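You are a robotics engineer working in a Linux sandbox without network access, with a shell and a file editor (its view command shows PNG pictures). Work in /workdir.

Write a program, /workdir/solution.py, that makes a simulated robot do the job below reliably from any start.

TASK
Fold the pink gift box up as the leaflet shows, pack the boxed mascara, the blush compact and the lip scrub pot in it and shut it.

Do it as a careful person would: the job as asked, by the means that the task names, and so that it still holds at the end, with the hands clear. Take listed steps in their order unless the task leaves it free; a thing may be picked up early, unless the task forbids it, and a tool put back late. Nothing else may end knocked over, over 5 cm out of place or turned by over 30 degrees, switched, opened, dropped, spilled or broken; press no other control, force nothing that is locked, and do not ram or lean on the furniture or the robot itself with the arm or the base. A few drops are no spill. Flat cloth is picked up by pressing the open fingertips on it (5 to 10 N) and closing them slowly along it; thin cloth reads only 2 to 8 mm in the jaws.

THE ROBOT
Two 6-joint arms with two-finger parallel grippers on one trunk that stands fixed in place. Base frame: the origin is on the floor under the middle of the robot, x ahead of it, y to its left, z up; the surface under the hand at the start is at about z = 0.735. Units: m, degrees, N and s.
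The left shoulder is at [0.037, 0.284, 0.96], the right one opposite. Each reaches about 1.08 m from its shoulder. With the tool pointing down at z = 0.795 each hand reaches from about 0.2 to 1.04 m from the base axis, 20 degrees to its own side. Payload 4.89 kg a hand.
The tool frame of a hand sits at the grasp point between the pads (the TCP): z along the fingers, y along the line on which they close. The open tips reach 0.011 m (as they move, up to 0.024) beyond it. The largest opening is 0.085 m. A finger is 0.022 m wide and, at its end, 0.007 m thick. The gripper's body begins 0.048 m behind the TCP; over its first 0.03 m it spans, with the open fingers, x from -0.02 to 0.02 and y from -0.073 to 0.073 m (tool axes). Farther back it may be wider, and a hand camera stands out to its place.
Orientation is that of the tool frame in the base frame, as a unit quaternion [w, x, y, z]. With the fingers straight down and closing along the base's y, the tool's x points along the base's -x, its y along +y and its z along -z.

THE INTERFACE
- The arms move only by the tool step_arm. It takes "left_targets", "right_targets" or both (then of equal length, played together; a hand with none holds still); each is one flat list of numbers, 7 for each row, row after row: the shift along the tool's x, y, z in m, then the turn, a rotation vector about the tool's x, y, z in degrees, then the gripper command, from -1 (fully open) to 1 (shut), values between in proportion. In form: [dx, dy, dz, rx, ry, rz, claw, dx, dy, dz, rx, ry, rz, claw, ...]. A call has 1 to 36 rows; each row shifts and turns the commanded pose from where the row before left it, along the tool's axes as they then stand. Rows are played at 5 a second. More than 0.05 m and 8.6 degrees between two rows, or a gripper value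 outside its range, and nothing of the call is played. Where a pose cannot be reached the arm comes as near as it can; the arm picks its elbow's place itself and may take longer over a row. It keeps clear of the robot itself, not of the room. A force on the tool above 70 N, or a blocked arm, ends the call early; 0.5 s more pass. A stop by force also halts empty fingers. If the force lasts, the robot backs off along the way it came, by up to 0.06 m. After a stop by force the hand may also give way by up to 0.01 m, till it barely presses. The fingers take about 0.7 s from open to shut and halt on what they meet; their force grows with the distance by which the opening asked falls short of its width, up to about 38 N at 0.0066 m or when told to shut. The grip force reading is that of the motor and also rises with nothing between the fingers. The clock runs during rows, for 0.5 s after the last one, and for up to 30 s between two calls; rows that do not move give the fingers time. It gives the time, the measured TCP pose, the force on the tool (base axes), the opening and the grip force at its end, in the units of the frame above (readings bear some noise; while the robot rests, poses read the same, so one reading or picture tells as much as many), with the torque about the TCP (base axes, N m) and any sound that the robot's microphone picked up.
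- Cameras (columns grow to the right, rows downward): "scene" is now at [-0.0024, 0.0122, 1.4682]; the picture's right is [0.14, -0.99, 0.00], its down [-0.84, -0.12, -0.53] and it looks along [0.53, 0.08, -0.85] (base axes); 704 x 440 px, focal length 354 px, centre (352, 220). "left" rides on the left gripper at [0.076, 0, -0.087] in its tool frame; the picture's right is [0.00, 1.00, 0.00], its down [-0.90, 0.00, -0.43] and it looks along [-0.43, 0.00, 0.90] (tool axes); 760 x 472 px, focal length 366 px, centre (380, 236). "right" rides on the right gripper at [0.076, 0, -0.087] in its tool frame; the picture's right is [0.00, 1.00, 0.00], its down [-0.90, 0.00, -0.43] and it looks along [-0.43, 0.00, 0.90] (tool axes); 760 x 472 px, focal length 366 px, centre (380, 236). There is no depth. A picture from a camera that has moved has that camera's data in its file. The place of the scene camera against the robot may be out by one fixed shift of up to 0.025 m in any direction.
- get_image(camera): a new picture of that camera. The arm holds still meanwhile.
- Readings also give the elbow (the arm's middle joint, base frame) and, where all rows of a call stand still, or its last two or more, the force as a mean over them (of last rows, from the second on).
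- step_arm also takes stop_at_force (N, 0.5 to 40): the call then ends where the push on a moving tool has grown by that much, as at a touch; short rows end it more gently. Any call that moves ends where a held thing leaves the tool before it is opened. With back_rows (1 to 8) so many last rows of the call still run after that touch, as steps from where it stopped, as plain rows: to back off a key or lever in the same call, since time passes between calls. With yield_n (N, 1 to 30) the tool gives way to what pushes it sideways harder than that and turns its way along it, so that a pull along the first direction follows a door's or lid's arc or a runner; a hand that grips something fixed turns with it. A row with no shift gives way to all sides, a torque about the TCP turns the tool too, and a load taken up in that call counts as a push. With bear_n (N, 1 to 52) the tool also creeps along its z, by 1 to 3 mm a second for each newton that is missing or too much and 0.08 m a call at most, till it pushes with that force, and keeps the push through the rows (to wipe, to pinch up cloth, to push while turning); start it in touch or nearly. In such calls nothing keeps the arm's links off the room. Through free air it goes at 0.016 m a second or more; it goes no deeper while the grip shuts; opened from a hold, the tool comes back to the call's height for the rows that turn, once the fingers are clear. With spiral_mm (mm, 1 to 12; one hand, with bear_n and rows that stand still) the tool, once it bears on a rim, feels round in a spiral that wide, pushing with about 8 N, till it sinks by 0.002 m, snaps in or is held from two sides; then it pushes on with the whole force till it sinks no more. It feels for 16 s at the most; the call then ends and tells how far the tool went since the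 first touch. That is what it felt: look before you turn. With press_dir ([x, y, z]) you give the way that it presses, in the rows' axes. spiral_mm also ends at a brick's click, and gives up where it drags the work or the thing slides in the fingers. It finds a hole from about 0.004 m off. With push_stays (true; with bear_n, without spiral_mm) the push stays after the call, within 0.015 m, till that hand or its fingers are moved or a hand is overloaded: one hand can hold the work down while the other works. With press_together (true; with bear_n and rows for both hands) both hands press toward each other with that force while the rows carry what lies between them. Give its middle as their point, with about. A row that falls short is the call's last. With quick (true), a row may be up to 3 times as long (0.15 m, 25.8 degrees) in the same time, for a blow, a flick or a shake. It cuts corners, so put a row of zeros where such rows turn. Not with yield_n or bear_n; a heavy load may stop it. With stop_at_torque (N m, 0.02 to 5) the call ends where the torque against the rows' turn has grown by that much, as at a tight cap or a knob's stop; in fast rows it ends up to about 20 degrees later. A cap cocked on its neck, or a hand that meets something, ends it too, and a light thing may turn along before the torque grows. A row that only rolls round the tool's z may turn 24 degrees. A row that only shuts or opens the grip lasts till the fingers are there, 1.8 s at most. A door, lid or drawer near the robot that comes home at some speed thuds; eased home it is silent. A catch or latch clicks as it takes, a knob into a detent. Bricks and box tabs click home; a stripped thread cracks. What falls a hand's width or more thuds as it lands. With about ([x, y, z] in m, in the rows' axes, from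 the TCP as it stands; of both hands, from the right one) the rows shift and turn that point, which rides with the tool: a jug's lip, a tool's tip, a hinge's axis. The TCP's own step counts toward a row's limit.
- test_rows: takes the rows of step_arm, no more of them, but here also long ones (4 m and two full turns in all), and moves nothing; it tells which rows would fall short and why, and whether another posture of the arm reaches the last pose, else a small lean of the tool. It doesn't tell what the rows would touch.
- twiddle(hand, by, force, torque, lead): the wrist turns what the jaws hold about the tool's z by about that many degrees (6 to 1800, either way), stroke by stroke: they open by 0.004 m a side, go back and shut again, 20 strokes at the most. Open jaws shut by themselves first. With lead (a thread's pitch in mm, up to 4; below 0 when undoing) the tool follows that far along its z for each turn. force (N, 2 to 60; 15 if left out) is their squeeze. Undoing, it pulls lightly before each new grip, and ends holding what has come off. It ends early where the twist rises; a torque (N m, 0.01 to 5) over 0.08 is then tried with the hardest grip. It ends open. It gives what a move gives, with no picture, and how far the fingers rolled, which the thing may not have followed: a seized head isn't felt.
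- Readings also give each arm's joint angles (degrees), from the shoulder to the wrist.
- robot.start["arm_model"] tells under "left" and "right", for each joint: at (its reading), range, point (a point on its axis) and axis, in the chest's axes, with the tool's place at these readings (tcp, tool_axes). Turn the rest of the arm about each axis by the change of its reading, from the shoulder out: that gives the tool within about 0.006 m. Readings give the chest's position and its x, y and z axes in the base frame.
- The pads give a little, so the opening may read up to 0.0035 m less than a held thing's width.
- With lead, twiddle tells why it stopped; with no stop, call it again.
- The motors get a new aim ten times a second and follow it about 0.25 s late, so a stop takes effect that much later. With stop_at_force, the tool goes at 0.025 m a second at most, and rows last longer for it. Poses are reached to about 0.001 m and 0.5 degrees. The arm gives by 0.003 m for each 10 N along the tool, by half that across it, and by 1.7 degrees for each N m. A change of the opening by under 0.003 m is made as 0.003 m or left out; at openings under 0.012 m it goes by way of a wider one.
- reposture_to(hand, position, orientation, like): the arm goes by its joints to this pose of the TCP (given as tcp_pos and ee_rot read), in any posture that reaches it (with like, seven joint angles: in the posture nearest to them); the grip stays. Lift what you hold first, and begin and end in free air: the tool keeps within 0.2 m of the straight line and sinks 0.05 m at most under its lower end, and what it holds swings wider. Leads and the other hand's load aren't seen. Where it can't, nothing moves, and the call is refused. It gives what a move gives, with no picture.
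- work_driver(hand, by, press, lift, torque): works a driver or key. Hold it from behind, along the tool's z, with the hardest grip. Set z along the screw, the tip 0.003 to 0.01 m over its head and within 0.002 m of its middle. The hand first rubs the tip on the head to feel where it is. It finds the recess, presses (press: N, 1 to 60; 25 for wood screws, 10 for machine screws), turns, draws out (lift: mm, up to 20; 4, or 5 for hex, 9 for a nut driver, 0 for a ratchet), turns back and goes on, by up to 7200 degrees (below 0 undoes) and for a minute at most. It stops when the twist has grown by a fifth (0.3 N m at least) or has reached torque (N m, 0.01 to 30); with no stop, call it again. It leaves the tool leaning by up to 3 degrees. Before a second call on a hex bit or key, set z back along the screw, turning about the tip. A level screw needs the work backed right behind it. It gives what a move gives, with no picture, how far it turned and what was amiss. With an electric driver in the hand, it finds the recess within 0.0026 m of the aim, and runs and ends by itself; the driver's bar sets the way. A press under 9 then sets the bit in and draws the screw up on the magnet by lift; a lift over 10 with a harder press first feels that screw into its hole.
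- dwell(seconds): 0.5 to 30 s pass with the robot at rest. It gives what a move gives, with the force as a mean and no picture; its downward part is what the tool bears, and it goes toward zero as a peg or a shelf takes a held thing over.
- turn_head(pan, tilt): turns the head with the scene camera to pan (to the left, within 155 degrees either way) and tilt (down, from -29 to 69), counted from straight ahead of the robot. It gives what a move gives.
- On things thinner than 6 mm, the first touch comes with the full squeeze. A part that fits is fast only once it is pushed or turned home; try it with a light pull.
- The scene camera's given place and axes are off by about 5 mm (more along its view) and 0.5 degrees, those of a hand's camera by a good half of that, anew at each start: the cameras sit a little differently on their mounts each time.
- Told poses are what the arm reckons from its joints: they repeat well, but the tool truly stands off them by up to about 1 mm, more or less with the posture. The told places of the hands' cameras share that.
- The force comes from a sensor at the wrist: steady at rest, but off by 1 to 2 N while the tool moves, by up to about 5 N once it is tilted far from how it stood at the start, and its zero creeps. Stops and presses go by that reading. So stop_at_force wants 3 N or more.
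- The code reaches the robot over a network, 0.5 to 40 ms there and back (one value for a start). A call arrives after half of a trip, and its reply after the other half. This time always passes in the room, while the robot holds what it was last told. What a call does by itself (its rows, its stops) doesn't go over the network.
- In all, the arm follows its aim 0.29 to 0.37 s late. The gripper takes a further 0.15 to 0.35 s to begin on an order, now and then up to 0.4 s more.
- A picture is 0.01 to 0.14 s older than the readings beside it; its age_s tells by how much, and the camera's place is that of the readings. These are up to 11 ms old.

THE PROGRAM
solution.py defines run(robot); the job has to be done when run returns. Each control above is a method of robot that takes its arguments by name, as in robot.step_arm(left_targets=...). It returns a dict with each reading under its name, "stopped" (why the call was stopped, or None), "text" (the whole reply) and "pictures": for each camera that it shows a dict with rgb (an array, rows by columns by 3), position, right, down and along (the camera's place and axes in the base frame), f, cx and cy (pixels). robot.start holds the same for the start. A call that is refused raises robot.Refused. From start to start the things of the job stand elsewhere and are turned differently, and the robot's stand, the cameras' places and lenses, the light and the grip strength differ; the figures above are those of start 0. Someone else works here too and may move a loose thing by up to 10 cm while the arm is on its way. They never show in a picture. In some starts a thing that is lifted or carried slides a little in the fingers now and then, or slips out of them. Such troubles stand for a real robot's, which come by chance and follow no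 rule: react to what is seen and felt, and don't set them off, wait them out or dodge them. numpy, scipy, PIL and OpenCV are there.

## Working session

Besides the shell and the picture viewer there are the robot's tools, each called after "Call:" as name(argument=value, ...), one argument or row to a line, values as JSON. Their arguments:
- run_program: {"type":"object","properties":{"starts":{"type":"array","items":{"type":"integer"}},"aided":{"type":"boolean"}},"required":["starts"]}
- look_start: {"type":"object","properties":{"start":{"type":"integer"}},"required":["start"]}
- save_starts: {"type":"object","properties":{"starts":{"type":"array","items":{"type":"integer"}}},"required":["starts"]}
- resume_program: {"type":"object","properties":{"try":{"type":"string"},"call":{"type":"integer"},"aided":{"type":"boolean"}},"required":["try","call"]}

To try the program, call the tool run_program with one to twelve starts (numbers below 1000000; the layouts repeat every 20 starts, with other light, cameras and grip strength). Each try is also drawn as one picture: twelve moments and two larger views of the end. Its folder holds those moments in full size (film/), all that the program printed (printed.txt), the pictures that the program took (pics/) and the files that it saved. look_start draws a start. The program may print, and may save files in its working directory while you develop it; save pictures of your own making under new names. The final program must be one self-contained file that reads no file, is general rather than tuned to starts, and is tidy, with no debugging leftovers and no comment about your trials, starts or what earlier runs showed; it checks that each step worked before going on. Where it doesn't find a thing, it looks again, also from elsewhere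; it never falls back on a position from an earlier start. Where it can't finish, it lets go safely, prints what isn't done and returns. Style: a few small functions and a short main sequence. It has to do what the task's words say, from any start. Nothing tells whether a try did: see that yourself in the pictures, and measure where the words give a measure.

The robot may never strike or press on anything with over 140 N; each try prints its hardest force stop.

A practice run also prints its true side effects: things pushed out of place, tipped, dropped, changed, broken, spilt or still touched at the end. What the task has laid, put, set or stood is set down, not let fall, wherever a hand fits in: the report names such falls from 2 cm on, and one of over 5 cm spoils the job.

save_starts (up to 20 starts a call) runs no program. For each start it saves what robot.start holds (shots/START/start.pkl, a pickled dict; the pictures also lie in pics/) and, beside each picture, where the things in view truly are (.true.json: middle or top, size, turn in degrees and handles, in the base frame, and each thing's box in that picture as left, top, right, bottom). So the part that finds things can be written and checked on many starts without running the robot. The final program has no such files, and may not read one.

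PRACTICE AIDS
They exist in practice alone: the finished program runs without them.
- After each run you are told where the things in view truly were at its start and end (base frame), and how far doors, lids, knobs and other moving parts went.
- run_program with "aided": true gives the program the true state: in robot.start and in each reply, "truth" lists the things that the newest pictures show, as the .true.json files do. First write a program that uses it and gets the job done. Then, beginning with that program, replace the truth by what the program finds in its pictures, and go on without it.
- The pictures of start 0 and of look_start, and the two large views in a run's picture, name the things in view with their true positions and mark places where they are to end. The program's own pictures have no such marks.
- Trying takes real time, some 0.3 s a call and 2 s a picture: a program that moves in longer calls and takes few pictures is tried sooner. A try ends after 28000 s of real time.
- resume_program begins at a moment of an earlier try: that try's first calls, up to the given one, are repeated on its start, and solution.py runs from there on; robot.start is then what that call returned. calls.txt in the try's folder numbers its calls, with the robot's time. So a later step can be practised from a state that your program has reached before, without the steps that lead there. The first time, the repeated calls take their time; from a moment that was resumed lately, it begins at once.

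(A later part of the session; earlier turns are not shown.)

```bash
cd /workdir; cat src/e_steps.py src/z_dev.py build.py
```

```text
# ---------------------------------------------------------------- folding

ON_BASE, ON_BASE_ASIDE = Stop(vec(0, 0.02, CARD), FROM_BACK), Stop(vec(0, 0.035, CARD), attitude(180, (90, 30)))
ON_LID, ON_LID_ASIDE = Stop(vec(0, 0.2, CARD), FROM_BACK), Stop(vec(0, 0.2, CARD), attitude(180, (90, 25), (0, 8)))
ON_LID_FROM_FRONT = Stop(vec(0, 0.165, CARD), FROM_FRONT)
ON_WALL = Stop(vec(0, -0.066, 0.053), attitude(-90, (-90, 12)))

SEE_BASE, SEE_LID = Stop(vec(0, -0.09, 0.14), FROM_FRONT), Stop(vec(0, 0.07, 0.14), FROM_FRONT)
SEE_FRONT, SEE_FLAP = Stop(vec(0.01, -0.11, 0.16), UPRIGHT), Stop(vec(0.01, 0.27, 0.16), UPRIGHT)


def until(job, what, done, attempt, tries=4):
    """Repeat an attempt, backing off after any trouble, until the check passes."""
    for _ in range(tries):
        try:
            attempt()
            if done():
                return
        except Trouble as trouble:
            print(f"{what}: {trouble}")
            for hand in (job.left, job.right):
                hand.rise()
    raise Trouble(f"{what} did not work")


def pry(hand, box, hinge, out, length, axes):
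    """Push on the edge of a flat panel and lift it by friction."""
    edge = hinge + out * (length + 0.0115)
    hand.move(box, Stop(edge + 0.1 * Z, axes), Stop(edge + 0.008 * Z))
    if not hand.move(box, Stop(edge - 0.003 * Z), step=0.0007, stop_at_force=3):
        raise Trouble("the table was not felt beside the card")
    hand.shift(box, -0.004 * out - 0.0003 * Z, step=0.001)

    def on_edge():
        return np.linalg.norm(hand.where(box) - hinge - 0.0065 * out) > length - 0.008
    for _ in range(3):
        hand.press(box, -out, 13, np.zeros((3, 3)))
        if hand.force(box) @ out > 8.5 or not on_edge():
            break
    for angle in range(0, 48, 12):
        if on_edge():
            arc = [length * swing(out, Z, angle + 3 * k) for k in range(5)]
            hand.press(box, -swing(out, Z, angle + 4), 13, np.diff(arc, axis=0))
    hand.back_off(box, 0.025 * out, 0.006)
    hand.rise()


def over_fold_path(part, axes, aside, radius, end):
    """The fingertip's way from under a raised edge to a deep fold, and back out: three lists of stops."""
    scale, floor = part.length / 0.0495, girth(axes, Z) + 0.001

    def at(out, up, share=1):
        return Stop(part.hinge + part.out * out + Z * (floor + up) + aside * share, axes)

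    def on(angle):
        c, s = cos_sin(angle)
        return at(radius * c + 0.0015 * s + 0.0065, radius * s - 0.0015 * c + 0.0005)
    approach = [at(part.length + 0.02, 0.09, 0), at(part.length + 0.02, 0.03, 0), at(part.length + 0.016, 0, 0)]
    lift = [at(0.0125 + out * scale, up * scale, share) for out, up, share in
            ((0.045, 0.001, 0), (0.038, 0.016, 0), (0.025, 0.027, 0.5), (0.008, 0.03, 1), (0, 0.03, 1))]
    return approach, lift + [on(110), on(130)], [on(140), on(end)], [on(angle) for angle in (140, 110, 90, 75)] + [at(0.03, 0.04)]


def over_fold(hand, box, path):
    """Fold a panel far beyond upright and hold it there, so that it springs back to stand."""
    approach, lift, deep, back = path
    hand.move(box, *approach, step=0.02)
    hand.move(box, *lift, step=0.005)
    hand.move(box, *deep, step=0.002)
    hand.wait(8)
    hand.move(box, *back, step=0.006)
    hand.rise()


def lift_edge(job, holder, grip, see, name, axes, path=()):
    """Pry a flat panel up far enough for a fingertip to get under its edge."""
    box, worker, part = job.box, job.other(holder), PANELS[name]
    hinge, length = (vec(0, -0.119, 0), 0.052) if name == "inner wall" else (part.hinge, part.length)
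    path = [see, Stop(hinge + part.out * (length + 0.02), axes), *path]

    def attempt():
        job.secure(holder, grip, path)
        pry(worker, box, hinge, part.out, length, axes)
        box.expect({"wall top": 12, name: 14} if name == "inner wall" else {name: 25})
        job.look(worker, see, name)
    until(job, f"lifting the {name}", lambda: box.angles[name] + box.angles[part.parent] > 15, attempt)


def stand_up(job, holder, grip, see, name, path, expected, least):
    """Over-fold a lifted panel until it stands at no less than the least angle."""
    box, worker = job.box, job.other(holder)

    def attempt():
        if box.angles[name] < 12:
            lift_edge(job, holder, grip, see, name, path[0][0].axes)
        job.secure(holder, grip, [see, *path[0], *path[2]])
        over_fold(worker, box, path)
        box.expect(expected)
        job.look(worker, see, name)
    until(job, f"folding the {name}", lambda: box.angles[name] > least, attempt)


def fold_sides(job):
    for side in ("left", "right"):
        name = f"{side} side"
        path = over_fold_path(PANELS[name], FROM_FRONT, -0.03 * Y, 0.03, 167)
        expected = {name: 89, f"{side} front ear": -30, f"{side} back ear": -30}
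        stand_up(job, job.left, ON_BASE, SEE_BASE, name, path, expected, 84)


def ear_stop(sx, sy, angle, gap=0.0, up=0.0):
    """The fingertip low behind an ear that stands at an angle."""
    c, s = cos_sin(angle)
    along, normal = vec(-sx * s, sy * c, 0), vec(sx * c, sy * s, 0)
    heading, lean = (180, 25) if sy < 0 else (270 - sx * (90 - max(angle, 0)), 9 * max(s, 0))
    axes = attitude(heading, (90 * sy, lean), (0, sx * min(0, 14 * c)))
    height = 0.007 + up + girth(axes, Z) + np.interp(angle, [0, 45, 90, 150], [0, 0.003, 0.002, 0])
    return Stop(vec(sx * 0.084, sy * 0.0633, height) + 0.044 * along + normal * (0.0015 + girth(axes, normal) + gap), axes)


def fold_ear(job, sx, sy):
    box, hand, name = job.box, job.right, f"{'left' if sx < 0 else 'right'} {'front' if sy < 0 else 'back'} ear"
    grip, force, see = (ON_BASE, 35, SEE_BASE) if sy < 0 else (ON_LID_ASIDE, 25, Stop(vec(0, 0, 0.14), FROM_FRONT))
    approach = [ear_stop(sx, sy, -42, 0.008, 0.08), ear_stop(sx, sy, -42, 0.008)]
    sweep = [ear_stop(sx, sy, angle) for angle in np.linspace(-28, 154, 17)]
    back = [ear_stop(sx, sy, angle) for angle in (134, 114, 94, 74)] + [ear_stop(sx, sy, 74, 0.004, 0.07)]

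    def attempt():
        job.secure(job.left, grip, [see, *approach, *sweep[::2]], force)
        hand.move(box, *approach, step=0.025)
        hand.move(box, *sweep, step=0.008)
        hand.wait(7)
        hand.move(box, *back, step=0.015)
        box.expect({name: 88})
        job.look(hand, see, name)
    until(job, f"folding the {name}", lambda: box.angles[name] > 75, attempt)


def fold_ears(job):
    for sx, sy in ((1, -1), (-1, -1), (-1, 1), (1, 1)):
        fold_ear(job, sx, sy)


def square_side(job, sx):
    """Push a side upright, as the front wall only rolls over ears that stand square."""
    axes = attitude(180, (-90, 20))
    outside_wall = Stop(vec(sx * 0.112, -0.02, 0.036), axes)
    job.secure(job.left, ON_BASE_ASIDE, [SEE_FRONT, outside_wall])
    job.right.move(job.box, above(outside_wall), outside_wall, step=0.025)
    job.right.move(job.box, Stop(vec(sx * 0.0955, -0.02, 0.036)), step=0.003)
    job.right.move(job.box, outside_wall, step=0.004)
    job.right.rise()


# The way that rolls the front wall over the ears and squeezes it: y, z, lean and opening.
ROLL = [Stop(vec(0, y, z), attitude(180, (-90, lean)), opening) for y, z, lean, opening in (
    (-0.190, 0.0350, 20, 0), (-0.188, 0.0035, 20, 0), (-0.172, 0.0035, 20, 0), (-0.162, 0.018, 20, 0),
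    (-0.151, 0.0380, 20, 0), (-0.130, 0.0620, 25, 0), (-0.099, 0.0710, 32, 0.02), (-0.076, 0.061, 35, 0.036),
    (-0.057, 0.0466, 30, 0.040), (-0.0497, 0.0355, 20, 0.039), (-0.052, 0.0285, 12, 0.0325),
    (-0.055, 0.0235, 8, 0.026), (-0.0585, 0.020, 3, 0.0185), (-0.0595, 0.0205, 3, 0.004),
    (-0.0605, 0.0210, 9, 0.004), (-0.0615, 0.0205, 0, 0.004))]


def roll_wall(job):
    box, hand = job.box, job.right
    for sx, name in ((1, "right side"), (-1, "left side")):
        if box.angles[name] < 88:
            square_side(job, sx)
    if box.angles["wall top"] + box.angles["inner wall"] < 15:
        lift_edge(job, job.left, ON_BASE_ASIDE, SEE_FRONT, "inner wall", UPRIGHT, ROLL)
    job.secure(job.left, ON_BASE_ASIDE, [SEE_FRONT, *ROLL])
    hand.move(box, above(ROLL[0]), ROLL[0], step=0.02)
    try:
        for stop in ROLL[1:] if box.angles["front wall"] < 30 else ROLL[5:]:
            for _ in range(3):
                with suppress(Slipped):
                    hand.move(box, stop, step=0.004, turn=2)
                    break
            if np.linalg.norm(hand.force(box)) > 28:
                raise Trouble("the front wall jams")
    finally:
        hand.move(box, Stop(box.local(hand.tip), None, 0.035), Stop(box.local(hand.tip) + 0.08 * Z, None, 0.035), step=0.015)
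        box.expect({"front wall": 89, "wall top": 78, "inner wall": 101})
        job.look(hand, SEE_FRONT, "front wall")
    if box.angles["front wall"] > 80:
        job.hold(hand, Stop(vec(0, -0.061, 0.053), UPRIGHT), 5)
        hand.press(box, -Z, 25, np.zeros((10, 3)))
        hand.rise()


def fold_front_wall(job):
    job.right.heard = ""
    until(job, "locking the front wall", lambda: "click" in job.right.heard and job.box.angles["front wall"] > 80, lambda: roll_wall(job))
    square = ("front wall", "wall top", "inner wall", "left side", "right side", "left front ear", "right front ear")
    job.box.expect(dict.fromkeys(square, 90.0), loose=False)


def flap_grip(wall, flap, opening=0.0, along=0.026):
    """The fingers on the flap's faces, with the back wall and flap at the given angles."""
    tip = vec(0, 0.0666, CARD / 2) + 0.1724 * swing(Y, Z, wall) + along * swing(Y, Z, wall + flap)
    return Stop(tip, attitude(180, (-90, wall + flap - 90)), opening)


def pinch(hand, box, grip):
    hand.move(box, grip._replace(opening=0.015), grip, grip, grip, grip)
    if not 0.001 < hand.read("gripper_width") < 0.006:
        hand.move(box, grip._replace(opening=0.03))
        raise Trouble("the flap is not between the fingers")


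def fold_back_wall(job):
    """Raise the back wall by the flap, then lay the lid down again to fold its wings and flap on the table."""
    box, hand = job.box, job.left
    lift_edge(job, job.right, ON_LID_FROM_FRONT, SEE_FLAP, "flap", UPRIGHT)
    approach = [Stop(vec(0, y, z), attitude(180, (90, 55)), 0.03) for y, z in ((0.285, 0.1), (0.285, 0.021), (0.258, 0.021))]
    up = [flap_grip(*angles) for angles in ((20, 25), (33, 20), (45, 15), (58, 10), (70, 5), (84, 3), (97, 0))]
    down = [flap_grip(*angles) for angles in ((80, 5), (65, 10), (50, 15), (35, 20), (20, 30), (10, 35), (0, 40))]

    def attempt():
        job.secure(job.right, ON_WALL, [SEE_FLAP, *approach, *up], 25)
        hand.move(box, *approach, step=0.012)
        pinch(hand, box, flap_grip(1, 34))
        hand.move(box, *up, up[-1], up[-1], *down, step=0.012)
        hand.wait(3)
        job.right.rise()
        job.hold(job.right, ON_LID_FROM_FRONT, 35)
        hand.move(box, *[flap_grip(0, 45, 0.02)] * 3, flap_grip(0, 45, 0.02, 0.06), step=0.012)
        hand.rise()
    until(job, "raising the back wall", lambda: True, attempt)


def fold_lid_parts(job):
    path = over_fold_path(PANELS["flap"], UPRIGHT, 0 * X, 0.026, 147)
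    stand_up(job, job.right, ON_LID_FROM_FRONT, SEE_FLAP, "flap", path, {"flap": 84}, 79)
    job.right.rise()
    job.right.move(job.box, SEE_LID)
    for name in ("left wing", "right wing"):
        path = over_fold_path(PANELS[name], FROM_FRONT, -0.01 * Y, 0.026, 172)
        stand_up(job, job.left, ON_LID, SEE_LID, name, path, {name: 98}, 90)


def lid_stop(wall, lid, lean, along=0.1, gap=0.0):
    """The fingertip on the lid's outer face, with the back wall and lid at the given angles."""
    axes, normal = attitude(180, (90, lean)), swing(Y, Z, wall + lid - 90)
    on_lid = vec(0, 0.0666, CARD / 2) + 0.049 * swing(Y, Z, wall) + along * swing(Y, Z, wall + lid)
    return Stop(on_lid + normal * (CARD / 2 + girth(axes, normal) + gap), axes)


LID_UP = [lid_stop(*key) for key in ((20, 0, 50, 0.108), (35, 0, 50, 0.108), (60, 0, 40, 0.105), (90, 0, 35, 0.105), (90, 10, 35))]
LID_OVER = [lid_stop(90, lid, lean) for lid, lean in ((25, 35), (40, 40), (50, 40))]
LID_IN = [lid_stop(90, lid, 40) for lid in (55, 60, 65, 70, 74, 78, 81)]
SEE_OPEN_LID = Stop(vec(0.01, 0.27, 0.22), attitude(180, (90, 20)))


def stand_back_wall(job):
    """Lift the lid by its flap, get a fingertip under it and push the back wall up."""
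    box, hand = job.box, job.left
    under = [Stop(vec(0, y, z), attitude(180, (90, lean))) for y, z, lean in ((0.27, 0.13, 20), (0.27, 0.05, 50), (0.25, 0.012, 50), (0.225, 0.012, 50))]
    lifts = [flap_grip(wall, flap, 0, 0.018) for wall, flap in ((10, 85), (20, 85), (30, 85), (42, 85))]

    def attempt():
        job.secure(job.right, ON_WALL, [SEE_FLAP, *lifts, *under, *LID_UP, *LID_OVER, *LID_IN], 25)
        hand.move(box, flap_grip(0, 88, 0.03, 0.08), flap_grip(0, 88, 0.03, 0.018), step=0.02)
        pinch(hand, box, flap_grip(0, 88, 0, 0.018))
        hand.move(box, *lifts, step=0.008)
        hand.wait(3)
        hand.move(box, *[flap_grip(wall, 90, 0, 0.018) for wall in (30, 22, 14)], step=0.008)
        hand.move(box, *[flap_grip(14, 90, 0.02, 0.018)] * 3, flap_grip(14, 90, 0.02, 0.06), step=0.01)
        hand.move(box, *under, step=0.015)
        hand.move(box, *LID_UP, step=0.008)
        hand.wait(5)
        hand.move(box, *[lid_stop(wall, 0, 45, 0.105) for wall in (80, 65, 50, 40)], Stop(vec(0, 0.27, 0.1)), step=0.012)
        box.expect({"back wall": 50, "lid": 8})
        job.look(hand, SEE_OPEN_LID, "back wall")
    until(job, "standing the back wall", lambda: box.angles["back wall"] > 35, attempt)


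# ---------------------------------------------------------------- packing

def locate(job, item):
    """Look for an item where it was last, then over the tray, the box and the table between them."""
    hand, tray, box = job.right, job.around.tray, job.box
    allowed = outside(job.around.leaflet.local(PLAN), LEAFLET + (0.005, 0.06)) > 0
    spots = [job.places[item.name].origin, tray.origin, box.origin, (tray.origin + box.origin) / 2, tray.origin - 0.15 * Y]
    for spot, height in zip(spots, (0.2, 0.26, 0.26, 0.26, 0.26)):
        hand.move(ROOM, Stop(vec(np.clip(spot[0] + 0.02, 0.37, 0.45 if height > 0.22 else 0.7), spot[1], height), UPRIGHT))
        view = hand.view()
        for other in ITEMS:
            place = find_item(other, view, allowed)
            job.places[other.name] = place or job.places[other.name]
            if other is item:
                found = place
        if found:
            return found
    raise Trouble(f"the {item.name} was not found")


def is_packed(box, item, place):
    """Whether the item lies in the box, out of the way of the wings and flap."""
    ends = box.local(place.world(vec((1, 1, 0), (1, -1, 0), (-1, 1, 0), (-1, -1, 0)) * (*(item.half - item.corner), 0)))
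    return np.all(outside(ends - 0.005 * Y, vec(0.071, 0.055)) < -item.corner)


def grasps(job, item, place):
    """Ways to take the item, best first: its frame, turned as the fingers meet it, and their lean."""
    width = item.half[1] + 0.012
    pads = vec(*[(x, y, 0) for x in (-0.011, 0, 0.011) for y in (-width, width)])

    def cost(way):
        frame, lean = way
        tips = frame.world(pads)
        gaps = [outside(job.places[other.name].local(tips), other.half, other.corner) for other in ITEMS if other is not item]
        gaps += [abs(outside(job.around.tray.local(tips), TRAY)), abs(outside(job.box.local(tips), vec(0.084, 0.063))) - 0.01]
        return 10000 * max(0, 0.014 - np.min(gaps)) + abs(wrap(frame.pose[2] - 200)) + 10 * abs(lean)
    yaws = range(0, 360, 15) if item.corner else (place.pose[2], place.pose[2] + 180)
    return sorted([(Frame(*place.pose[:2], yaw), lean) for yaw in yaws for lean in (0, 12, -12, 22, -22)], key=cost)


def carry(job, item, place):
    """Take the item with a light grip and set it down on the floor of the box."""
    hand, goal = job.right, Frame(*job.box.world((*item.goal, 0))[:2], job.box.pose[2] + item.heading)
    width = 2 * item.half[1]
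    for frame, lean in grasps(job, item, place):
        axes = attitude(0, (0, lean))
        grip = Stop(Z * (0.011 + girth(axes, Z) / 2), axes, width + 0.014)
        if all(in_reach(end, {hand: [above(grip), grip, above(grip)]}) for end in (frame, goal)):
            break
    else:
        raise Trouble(f"the {item.name} is out of reach")
    hand.move(frame, above(grip), above(grip, 0.04))
    if hand.move(frame, grip, step=0.004, stop_at_force=4):
        raise Trouble(f"the fingers met something over the {item.name}")
    grip = grip._replace(opening=width - 0.003)
    try:
        hand.move(frame, grip, grip, grip, grip, grip)
        if hand.read("grasp_force") < 6:
            raise Trouble(f"the {item.name} is not between the fingers")
        hand.move(frame, above(grip, 0.085), step=0.015)
        hand.move(goal, above(grip, 0.085), step=0.02)
        hand.move(goal, above(grip, 0.032), step=0.012)
        hand.move(goal, above(grip, grip.tip[2] - 0.005), step=0.001, stop_at_force=3)
        job.places[item.name] = goal
    finally:
        loosened = Stop(ROOM.local(hand.tip), None, width + 0.007)
        hand.move(ROOM, loosened, loosened, loosened, loosened)
        hand.shift(ROOM, 0.04 * Z, step=0.012)
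        hand.rise(0.15)


def pack(job):
    job.right.rise()
    for item in ITEMS:
        def attempt():
            job.look(job.right, Stop(vec(0, -0.08, 0.18), ON_WALL.axes))
            place = locate(job, item)
            if not is_packed(job.box, item, place):
                carry(job, item, place)
        until(job, f"packing the {item.name}", lambda: is_packed(job.box, item, locate(job, item)), attempt, 5)


# ---------------------------------------------------------------- shutting

def shut(job):
    """Bring the lid over while the right fingertip holds the box and guides the flap in, then press it home."""
    box, left, right = job.box, job.left, job.right
    job.look(right, above(ON_WALL, 0.13))
    job.hold(right, ON_WALL, 25)
    job.look(left, SEE_OPEN_LID)
    left.move(box, Stop(vec(0, 0.27, 0.1), LID_UP[1].axes), lid_stop(35, 0, 50, 0.108), step=0.02)
    left.move(box, *LID_UP[2:], *LID_OVER, step=0.008)
    for stop in LID_IN:
        left.move(box, stop, step=0.003, stop_at_force=14)
    right.back_off(box, 0.009 * Z, 0.003)
    backstop = attitude(-90, (-90, 25))
    right.move(box, Stop(vec(0, -0.088, 0.06), backstop), Stop(vec(0, -0.088, 0.035)), Stop(vec(0, -0.079, 0.035)), step=0.01)
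    left.press(box, -Z, 8, np.zeros((14, 3)))
    left.press(box, -Z, 8, [-0.001 * Y] * 12)
    left.wait(8)
    left.back_off(box, 0.012 * Z, 0.001)
    right.shift(box, vec(0, -0.03, 0.03))
    left.rise(0.16)
    box.expect({"back wall": 88, "lid": 90, "flap": 88, "left wing": 95, "right wing": 95})
    job.park(left)
    job.look(right, SEE_BASE, "lid")


STEPS = (("finding the box", survey), ("turning the blank", turn_blank), ("the sides", fold_sides), ("the ears", fold_ears),
         ("the front wall", fold_front_wall), ("the back wall", fold_back_wall), ("the wings and flap", fold_lid_parts),
         ("standing the lid up", stand_back_wall), ("packing", pack), ("shutting the lid", shut))


def run(robot):
    job = Job(robot)
    for number, (_, step) in enumerate(STEPS):
        try:
            step(job)
        except (Trouble, robot.Refused) as trouble:
            print(f"Stopped: {trouble}. Not done: {', '.join(name for name, _ in STEPS[number:])}.")
            break
    for hand in (job.left, job.right):
        with suppress(Trouble, robot.Refused):
            hand.rise(0.16)


# ================================================================ DEV ONLY
import sys, pickle, time, traceback
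sys.path.insert(0, '/workdir')
import lib as _lib, dev as _dev
_SH = {k: v for k, v in _lib.SHORT.items()}; _SH.update({'flap': 'FL', 'left wing': 'LW', 'right wing': 'RW'})
_LOG = []
def log(*a):
    _LOG.append(' '.join(str(x) for x in a)); open('log.txt', 'w').write('\n'.join(_LOG) + '\n')
class Spy:
    def __init__(s, r, n=0): s._r = r; s.start = r.start; s.Refused = r.Refused; s.n = n; s.truth = r.start.get('truth'); s.clock = 0; s.tests = 0; s.seen = set()
    def __getattr__(s, k):
        f = getattr(s._r, k)
        def g(**kw):
            r = f(**kw); s.n += 1
            if k == 'test_rows': s.tests += 1; s.test = r['text']; return r
            if 'truth' in r: s.truth = r['truth']
            s.clock = r.get('clock', s.clock)
            if k != 'get_image':
                if r['stopped'] and 'as much as was asked' not in r['stopped']: log(f'   #{s.n} !', r['stopped'][:150])
                for l in _lib.extra(r):
                    if l not in s.seen or 'heard' in l: s.seen.add(l); log(f'   #{s.n} >', l[:250])
            return r
        return g
def _state(job, keys=None):
    r = job.robot
    if not r.truth: return ''
    t = _lib.truth({'truth': r.truth}); s = ''
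    if 'pink gift box' in t:
        F = _dev.true_frame({'truth': r.truth}); d = (job.box.origin - F.o) @ job.box.axes * 1000
        s = f"err({d[0]:.1f},{d[1]:.1f},{wrap(job.box.pose[2]-F.yaw):.1f})"
    return s + ''.join(f" {_SH[k]}={job.box.angles[k]:.0f}/{t[_SH[k]]:.0f}" if _SH[k] in t else f" {_SH[k]}={job.box.angles[k]:.0f}" for k in sorted(keys or job.box.loose))
_agree = agreement; _last = {}
def agreement(view, box):
    a = _agree(view, box); _last['a'] = a; _last['n'] = len(confirmed(view, box)[1])
    if a < 0.6: log('   low agreement', round(a, 2), _last['n'], box.pose.round(3))
    return a
_look = Job.look
def look(job, hand, stop, unsure=None):
    before = (job.box.pose.copy(), dict(job.box.angles), set(job.box.loose))
    try: _look(job, hand, stop, unsure)
    finally:
        _looks.append(dict(n=job.robot.n, hand=hand.name, before=before, after=(job.box.pose.copy(), dict(job.box.angles)), unsure=unsure, mount=hand.camera.mount, colour=hand.camera.table_colour, truth=job.robot.truth)); pickle.dump(_looks, open('looks.pkl', 'wb'))
    log(f" #{job.robot.n} {job.robot.clock:.0f}s look {hand.name[0]} {unsure or ''} ({job.box.pose[0]:.3f},{job.box.pose[1]:.3f},{job.box.pose[2]:.1f}) a={_last['a']:.2f}/{_last['n']}", _state(job))
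Job.look = look; _looks = []
_slide = Job.slide
def slide(job, goal):
    log(f' #{job.robot.n} slide', job.box.pose.round(3), '->', goal.pose.round(3), 'tests', job.robot.tests); _slide(job, goal)
Job.slide = slide
_find = find_item
def find_item(item, view, allowed):
    p = _find(item, view, allowed); t = _lib.truth({'truth': _job[0].robot.truth or []}).get(item.name)
    if p is None and t or p is not None and (not t or np.linalg.norm((p.origin - t['centre'])[:2]) > 0.004): log(f'  #{_job[0].robot.n} item', item.name, p and p.pose.round(3), t and t['centre'])
    return p
def _trace(name):
    f = getattr(Hand, name)
    def g(h, *a, **k):
        try: return f(h, *a, **k)
        finally:
            if VERBOSE:
                job = _job[0]; t = _lib.truth({'truth': job.robot.truth or []})
                log(f"      #{job.robot.n} {h.name[0]} {name} {(h.where(job.box)*1000).round(1)} F{h.force(job.box).round(1)} w{h.read('gripper_width')} g{h.read('grasp_force')}", ' '.join(f'{k}={t[k]:.0f}' for k in _SH.values() if k in t and abs(t[k] - _seen.get(k, 0)) > 1.5 and not _seen.update({k: t[k]})))
    setattr(Hand, name, g)
_seen = {}
for _n in ('move', 'press', 'wait'): _trace(_n)
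_job = []
def _dump(job):
    a = job.around
    return dict(box=(job.box.pose, job.box.angles, job.box.loose), around=a and (a.tray.pose, a.leaflet.pose, a.edge), places={k: v.pose for k, v in job.places.items()},
                hands=[(h.tip, h.axes, h.opening, h.pressing, h.camera.mount, h.camera.table_colour) for h in (job.left, job.right)], n=job.robot.n)
def _load(job, d):
    job.box.put(*d['box'][0]); job.box.angles, job.box.loose = d['box'][1:]
    job.around = a = Surroundings.__new__(Surroundings); a.tray, a.leaflet, a.edge = Frame(*d['around'][0]), Frame(*d['around'][1]), d['around'][2]
    job.places = {k: Frame(*v) for k, v in d['places'].items()}; job.robot.n = d['n']
    for h, v in zip((job.left, job.right), d['hands']): h.tip, h.axes, h.opening, h.pressing, h.camera.mount, h.camera.table_colour = v
def run(robot):
    job = Job(Spy(robot)); _job[:] = [job]; first = 0; t0 = time.time(); states = {}
    if RESUME: first = RESUME[1]; states = pickle.load(open(f'/workdir/runs/{RESUME[0]}/states.pkl', 'rb')); _load(job, states[first])
    for k in range(first, min(LAST + 1, len(STEPS))):
        states[k] = pickle.loads(pickle.dumps(_dump(job))); pickle.dump(states, open('states.pkl', 'wb'))
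        log(f'== {k} {STEPS[k][0]} #{job.robot.n} {job.robot.clock:.0f}s real {time.time()-t0:.0f}s')
        try: STEPS[k][1](job)
        except Exception as e:
            log(traceback.format_exc()[-900:], getattr(job.robot, 'test', '')[:400] if 'test' in job.robot.__dict__ else ''); print('FAILED in', k, repr(e)[:200]); break
        if k == 0: a = job.around; log(' tray', a.tray.pose.round(3), 'leaflet', a.leaflet.pose.round(3), 'edge', round(a.edge, 3), job.box.pose.round(3), _state(job), *[h.camera.mount.round(3) for h in (job.left, job.right)])
    else:
        states[k + 1] = _dump(job); pickle.dump(states, open('states.pkl', 'wb'))
    log(f'== end #{job.robot.n} {job.robot.clock:.0f}s real {time.time()-t0:.0f}s', _state(job))
import sys,glob
mode=sys.argv[1]; opt=dict(a.split('=') for a in sys.argv[2:])
s=''.join(open(f).read() for f in sorted(glob.glob('/workdir/src/[a-y]_*.py')))
if mode=='dev':
    res=opt.get('resume'); res=(res.split(':')[0],int(res.split(':')[1])) if res else None
    s+=f"\n\nVERBOSE={int(opt.get('v',0))}; LAST={int(opt.get('last',99))}; RESUME={res!r}\n"+open('/workdir/src/z_dev.py').read()
    if res:
        import pickle; print('resume at call',pickle.load(open(f'/workdir/runs/{res[0]}/states.pkl','rb'))[res[1]]['n'])
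compile(s,'solution.py','exec'); open('/workdir/solution.py','w').write(s); print(len(s.split('\n')),'lines')
```

Call:
run_program(
  starts=[19],
  aided=true,
)

```text
start 19: the program ran to its end; ended at 553 s after 327 calls; force stops 0; side effects: gift is still touched; picture: runs/046_start19/film.png
truly, at the start (base frame, m): pink gift box middle [0.432, 0.113, 0.736], turned 10.0 degrees; boxed mascara middle [0.445, -0.16, 0.749], turned 102.0 degrees; pink gift box inside top [0.431, 0.114, 0.738], turned 10.0 degrees; blush compact middle [0.522, -0.163, 0.748], turned 85.0 degrees; lip scrub pot middle [0.593, -0.129, 0.749], turned 106.0 degrees; gift box leaflet middle [0.724, 0.186, 0.868], turned -92.0 degrees; pink gift box right back ear middle [0.522, 0.221, 0.736], turned to 0.0 degrees (shut 90.0, open 0.0); pink gift box right side middle [0.539, 0.132, 0.736], turned to -0.0 degrees (shut 90.0, open 0.0); pink gift box back wall middle [0.415, 0.202, 0.736], turned to -0.0 degrees (shut 90.0, open 0.0); pink gift box right lid wing middle [0.496, 0.308, 0.736], turned to 0.0 degrees (shut 90.0, open 0.0); spares tray middle [0.523, -0.151, 0.743], turned 97.0 degrees; pink gift box lid middle [0.4, 0.287, 0.736], turned to -0.0 degrees (shut 90.0, open 0.0); pink gift box right front ear middle [0.555, 0.041, 0.736], turned to -0.0 degrees (shut 90.0, open 0.0); pink gift box front wall middle [0.448, 0.023, 0.736], turned to -0.0 degrees (shut 90.0, open 0.0); pink gift box wall top middle [0.453, -0.005, 0.736], turned to -0.0 degrees (shut 90.0, open 0.0); pink gift box inner wall middle [0.458, -0.032, 0.736], turned to 0.0 degrees (shut 90.0, open 0.0)
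truly, at the end (base frame, m): pink gift box middle [0.438, 0.153, 0.736], turned 2.0 degrees; boxed mascara middle [0.445, -0.16, 0.749], turned 102.0 degrees; pink gift box inside top [0.437, 0.154, 0.738], turned 2.0 degrees; blush compact middle [0.522, -0.163, 0.748], turned 85.0 degrees; lip scrub pot middle [0.593, -0.129, 0.749], turned 106.0 degrees; pink gift box back wall middle [0.434, 0.244, 0.736], turned to 0.0 degrees (shut 90.0, open 0.0); pink gift box left back ear middle [0.379, 0.213, 0.761], turned to 91.2 degrees (shut 90.0, open 0.0); pink gift box right back ear middle [0.492, 0.218, 0.761], turned to 90.2 degrees (shut 90.0, open 0.0); pink gift box wall top middle [0.44, 0.089, 0.786], turned to 89.0 degrees (shut 90.0, open 0.0); pink gift box left side middle [0.354, 0.15, 0.761], turned to 90.0 degrees (shut 90.0, open 0.0); pink gift box right side middle [0.522, 0.156, 0.761], turned to 89.2 degrees (shut 90.0, open 0.0); pink gift box inner wall middle [0.44, 0.093, 0.761], turned to 90.2 degrees (shut 90.0, open 0.0); pink gift box front wall middle [0.44, 0.086, 0.761], turned to 89.4 degrees (shut 90.0, open 0.0); pink gift box left front ear middle [0.385, 0.087, 0.761], turned to 89.6 degrees (shut 90.0, open 0.0); pink gift box right front ear middle [0.495, 0.091, 0.761], turned to 89.6 degrees (shut 90.0, open 0.0); pink gift box lid middle [0.431, 0.33, 0.736], turned to -0.0 degrees (shut 90.0, open 0.0)
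truly, parts that move: pink gift box right back ear turns from 90 (shut) to 0 (open) degrees: 0 at the start, -27.9 to 153 on the way, 90.2 at the end; pink gift box right side turns from 90 (shut) to 0 (open) degrees: -0 at the start, -0 to 146.8 on the way, 89.2 at the end; pink gift box back wall turns from 90 (shut) to 0 (open) degrees: -0 at the start, -0 to -0 on the way, 0 at the end; pink gift box right lid wing turns from 90 (shut) to 0 (open) degrees: 0 at the start, 0 to 0.1 on the way, 0.1 at the end; pink gift box lid turns from 90 (shut) to 0 (open) degrees: -0 at the start, -0 to -0 on the way, -0 at the end; pink gift box right front ear turns from 90 (shut) to 0 (open) degrees: -0 at the start, -27.9 to 148.5 on the way, 89.6 at the end; pink gift box front wall turns from 90 (shut) to 0 (open) degrees: -0 at the start, -0 to 90.5 on the way, 89.4 at the end; pink gift box wall top turns from 90 (shut) to 0 (open) degrees: -0 at the start, -0 to 96.7 on the way, 89 at the end
```

```bash
cd /workdir; grep -v '^      #' runs/046_start19/log.txt | cut -c1-260; tail -3 runs/046_start19/calls.txt; cat runs/046_start19/printed.txt
```

```text
== 0 finding the box #0 0s real 0s
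 tray [ 0.524 -0.152  6.   ] leaflet [ 0.729  0.187 -2.   ] edge 0.198 [ 0.432  0.112 10.293] err(0.1,-0.7,-0.0) [ 0.001 -0.001 -0.005  0.051  0.192 -0.091] [-0.002 -0.    -0.001 -0.106 -0.196  0.14 ]
== 1 turning the blank #38 53s real 67s
== 2 the sides #38 53s real 67s
 #42 67s look r  (0.432,0.112,10.3) a=0.97/302 err(-0.1,-0.9,0.0)
 #43 slide [ 0.432  0.112 10.332] -> [0.43 0.12 0.  ] tests 1
 #56 85s look r  (0.435,0.117,6.1) a=0.97/295 err(0.3,-1.1,-0.1)
 #57 slide [0.435 0.117 6.098] -> [0.43 0.12 0.  ] tests 2
 #70 103s look r  (0.433,0.120,4.3) a=0.97/299 err(0.3,-1.0,0.0)
 #76 108s look r  (0.434,0.119,4.3) a=0.97/303 err(0.4,-1.3,-0.0)
 #90 127s look r left side (0.437,0.120,4.7) a=0.97/289 err(0.3,-0.9,-0.1) LS=20/22
 #93 129s look r  (0.437,0.120,4.7) a=0.96/292 err(0.3,-1.3,-0.1) LS=20/22
 #103 157s look r left side (0.437,0.120,4.8) a=0.95/336 err(0.3,-1.0,-0.1) LBE=-39/-38 LFE=-37/-38 LS=93/93
 #106 159s look r  (0.437,0.120,4.8) a=0.94/331 err(0.3,-1.2,-0.1) LBE=-39/-38 LFE=-37/-38 LS=94/93
 #120 179s look r right side (0.437,0.120,4.7) a=0.97/326 err(0.1,-1.0,-0.2) LBE=-39/-38 LFE=-37/-38 LS=94/93 RS=22/22
 #123 182s look r  (0.436,0.120,4.7) a=0.93/326 err(-0.1,-1.2,-0.2) LBE=-39/-38 LFE=-37/-38 LS=94/93 RS=22/22
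 #133 210s look r right side (0.436,0.120,4.8) a=0.82/354 err(-0.0,-0.5,-0.1) LBE=-39/-38 LFE=-37/-38 LS=93/93 RBE=-30/-13 RFE=-13/-13 RS=87/87
== 3 the ears #133 210s real 309s
 #136 212s look r  (0.436,0.119,4.7) a=0.82/355 err(0.3,-0.9,-0.1) LBE=-39/-38 LFE=-37/-38 LS=94/93 RBE=-30/-13 RFE=-13/-13 RS=87/87
 #144 238s look r right front ear (0.436,0.119,4.7) a=0.88/355 err(0.2,-1.7,-0.1) LBE=-38/-38 LFE=-37/-38 LS=94/93 RBE=-30/-13 RFE=87/88 RS=82/82
 #147 240s look r  (0.436,0.119,4.7) a=0.88/352 err(0.1,-1.9,-0.1) LBE=-38/-38 LFE=-37/-38 LS=93/93 RBE=-30/-13 RFE=87/88 RS=82/82
 #155 266s look r left front ear (0.436,0.119,4.7) a=0.88/348 err(-0.0,-2.0,-0.1) LBE=-38/-38 LFE=89/89 LS=88/87 RBE=-30/-13 RFE=88/88 RS=82/82
 #161 276s look r  (0.435,0.119,4.8) a=0.91/340 err(0.7,-1.6,0.0) LBE=-38 LFE=88/89 LS=87/87 RBE=-30/-13 RFE=87/88 RS=83/82
 #167 281s look r  (0.435,0.120,4.8) a=0.93/334 err(0.6,-1.6,-0.1) LBE=-38/-38 LFE=88/89 LS=87/87 RBE=-30/-13 RFE=87/88 RS=83/82
 #175 308s look r left back ear (0.434,0.120,4.7) a=0.92/297 err(0.1,-1.3,-0.2) LBE=93/91 LFE=89/89 LS=86/86 RBE=-30/-13 RFE=87/88 RS=82/82
 #178 311s look r  (0.434,0.120,4.7) a=0.93/301 err(0.2,-1.5,-0.2) LBE=93/91 LFE=88/89 LS=86/86 RBE=-30/-13 RFE=87/88 RS=82/82
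 #186 337s look r right back ear (0.434,0.120,4.7) a=0.95/305 err(0.3,-1.7,-0.2) LBE=93/91 LFE=88/89 LS=86/86 RBE=91/90 RFE=87/87 RS=81/80
== 4 the front wall #186 337s real 537s
 #192 346s look r  (0.434,0.120,4.7) a=0.95/406 err(-0.0,-0.7,-0.1) LBE=93/91 LFE=88/89 LS=86/86 RBE=91/90 RFE=87/87 RS=80/80
 #198 352s look r  (0.434,0.121,4.6) a=0.94/402 err(-0.1,-0.7,0.1) LBE=93/91 LFE=88/89 LS=86/86 RBE=91/90 RFE=87/87 RS=80/80
 #206 362s look r  (0.434,0.121,4.6) a=0.94/400 err(-0.2,-0.6,-0.2) LBE=92/91 LFE=88/89 LS=86/86 RBE=91/90 RFE=87/87 RS=87/88
 #214 372s look r  (0.434,0.121,4.5) a=0.93/404 err(-0.0,-0.5,-0.3) LBE=93/91 LFE=88/89 LS=89/89 RBE=91/90 RFE=87/87 RS=88/88
 #215 slide [0.434 0.121 4.498] -> [0.43 0.16 0.  ] tests 16
 #230 400s look r  (0.436,0.151,2.3) a=0.93/385 err(-0.1,-0.9,-0.0) LBE=93/91 LFE=88/89 LS=89/89 RBE=91/90 RFE=87/87 RS=87/87
 #236 405s look r  (0.436,0.151,2.3) a=0.95/403 err(-0.0,-0.7,0.1) LBE=92/91 LFE=88/89 LS=89/89 RBE=91/90 RFE=87/87 RS=88/87
 #251 426s look r inner wall (0.437,0.152,2.1) a=0.93/399 err(-0.2,-1.1,-0.1) IW=8 LBE=92/91 LFE=89/89 LS=90/89 RBE=90/90 RFE=87/87 RS=87/87 WT=11/6
 #254 429s look r  (0.437,0.152,2.1) a=0.92/403 err(-0.2,-1.0,-0.1) IW=8 LBE=92/91 LFE=89/89 LS=90/89 RBE=90/90 RFE=87/87 RS=87/87 WT=9/6
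   #266 ! stopped in row 4 (right hand): the held thing left the tool; the commanded pose is now the measured one
   #268 ! stopped in row 2 (right hand): the held thing left the tool; the commanded pose is now the measured one
 #277 467s look r front wall (0.437,0.152,2.0) a=0.91/255 err(0.3,-0.8,0.1) FW=90/90 IW=101/109 LBE=92/91 LFE=88/90 LS=90/90 RBE=90/90 RFE=86/90 RS=90/90 WT=78/70
 #285 478s look r  (0.437,0.152,2.0) a=0.91/297 err(0.1,-0.6,-0.0) FW=89/90 IW=101/109 LBE=92/91 LFE=88/90 LS=90/90 RBE=90/90 RFE=86/90 RS=90/89 WT=77/70
 #302 509s look r front wall (0.437,0.151,1.9) a=0.74/249 err(-0.2,-1.4,-0.1) FW=80/90 IW=101/105 LBE=91/91 LFE=88/90 LS=90/90 RBE=90/90 RFE=86/90 RS=88/89 WT=78/74
 #305 512s look r  (0.437,0.151,1.9) a=0.75/243 err(-0.1,-1.5,-0.1) FW=80/90 IW=101/104 LBE=91/91 LFE=88/90 LS=91/90 RBE=90/90 RFE=86/90 RS=89/89 WT=78/74
 #322 544s look r front wall (0.438,0.152,2.0) a=0.90/253 err(0.1,-1.1,-0.2) FW=89/90 IW=101/100 LBE=92/91 LFE=88/90 LS=90/90 RBE=90/90 RFE=85/90 RS=89/89 WT=78/79
   #324 > heard: click, click
== end #327 553s real 904s err(0.1,-1.1,-0.2) LBE=92/91 RBE=90/90
325 550.9 s step_arm
326 552.1 s step_arm
327 553.1 s step_arm
```

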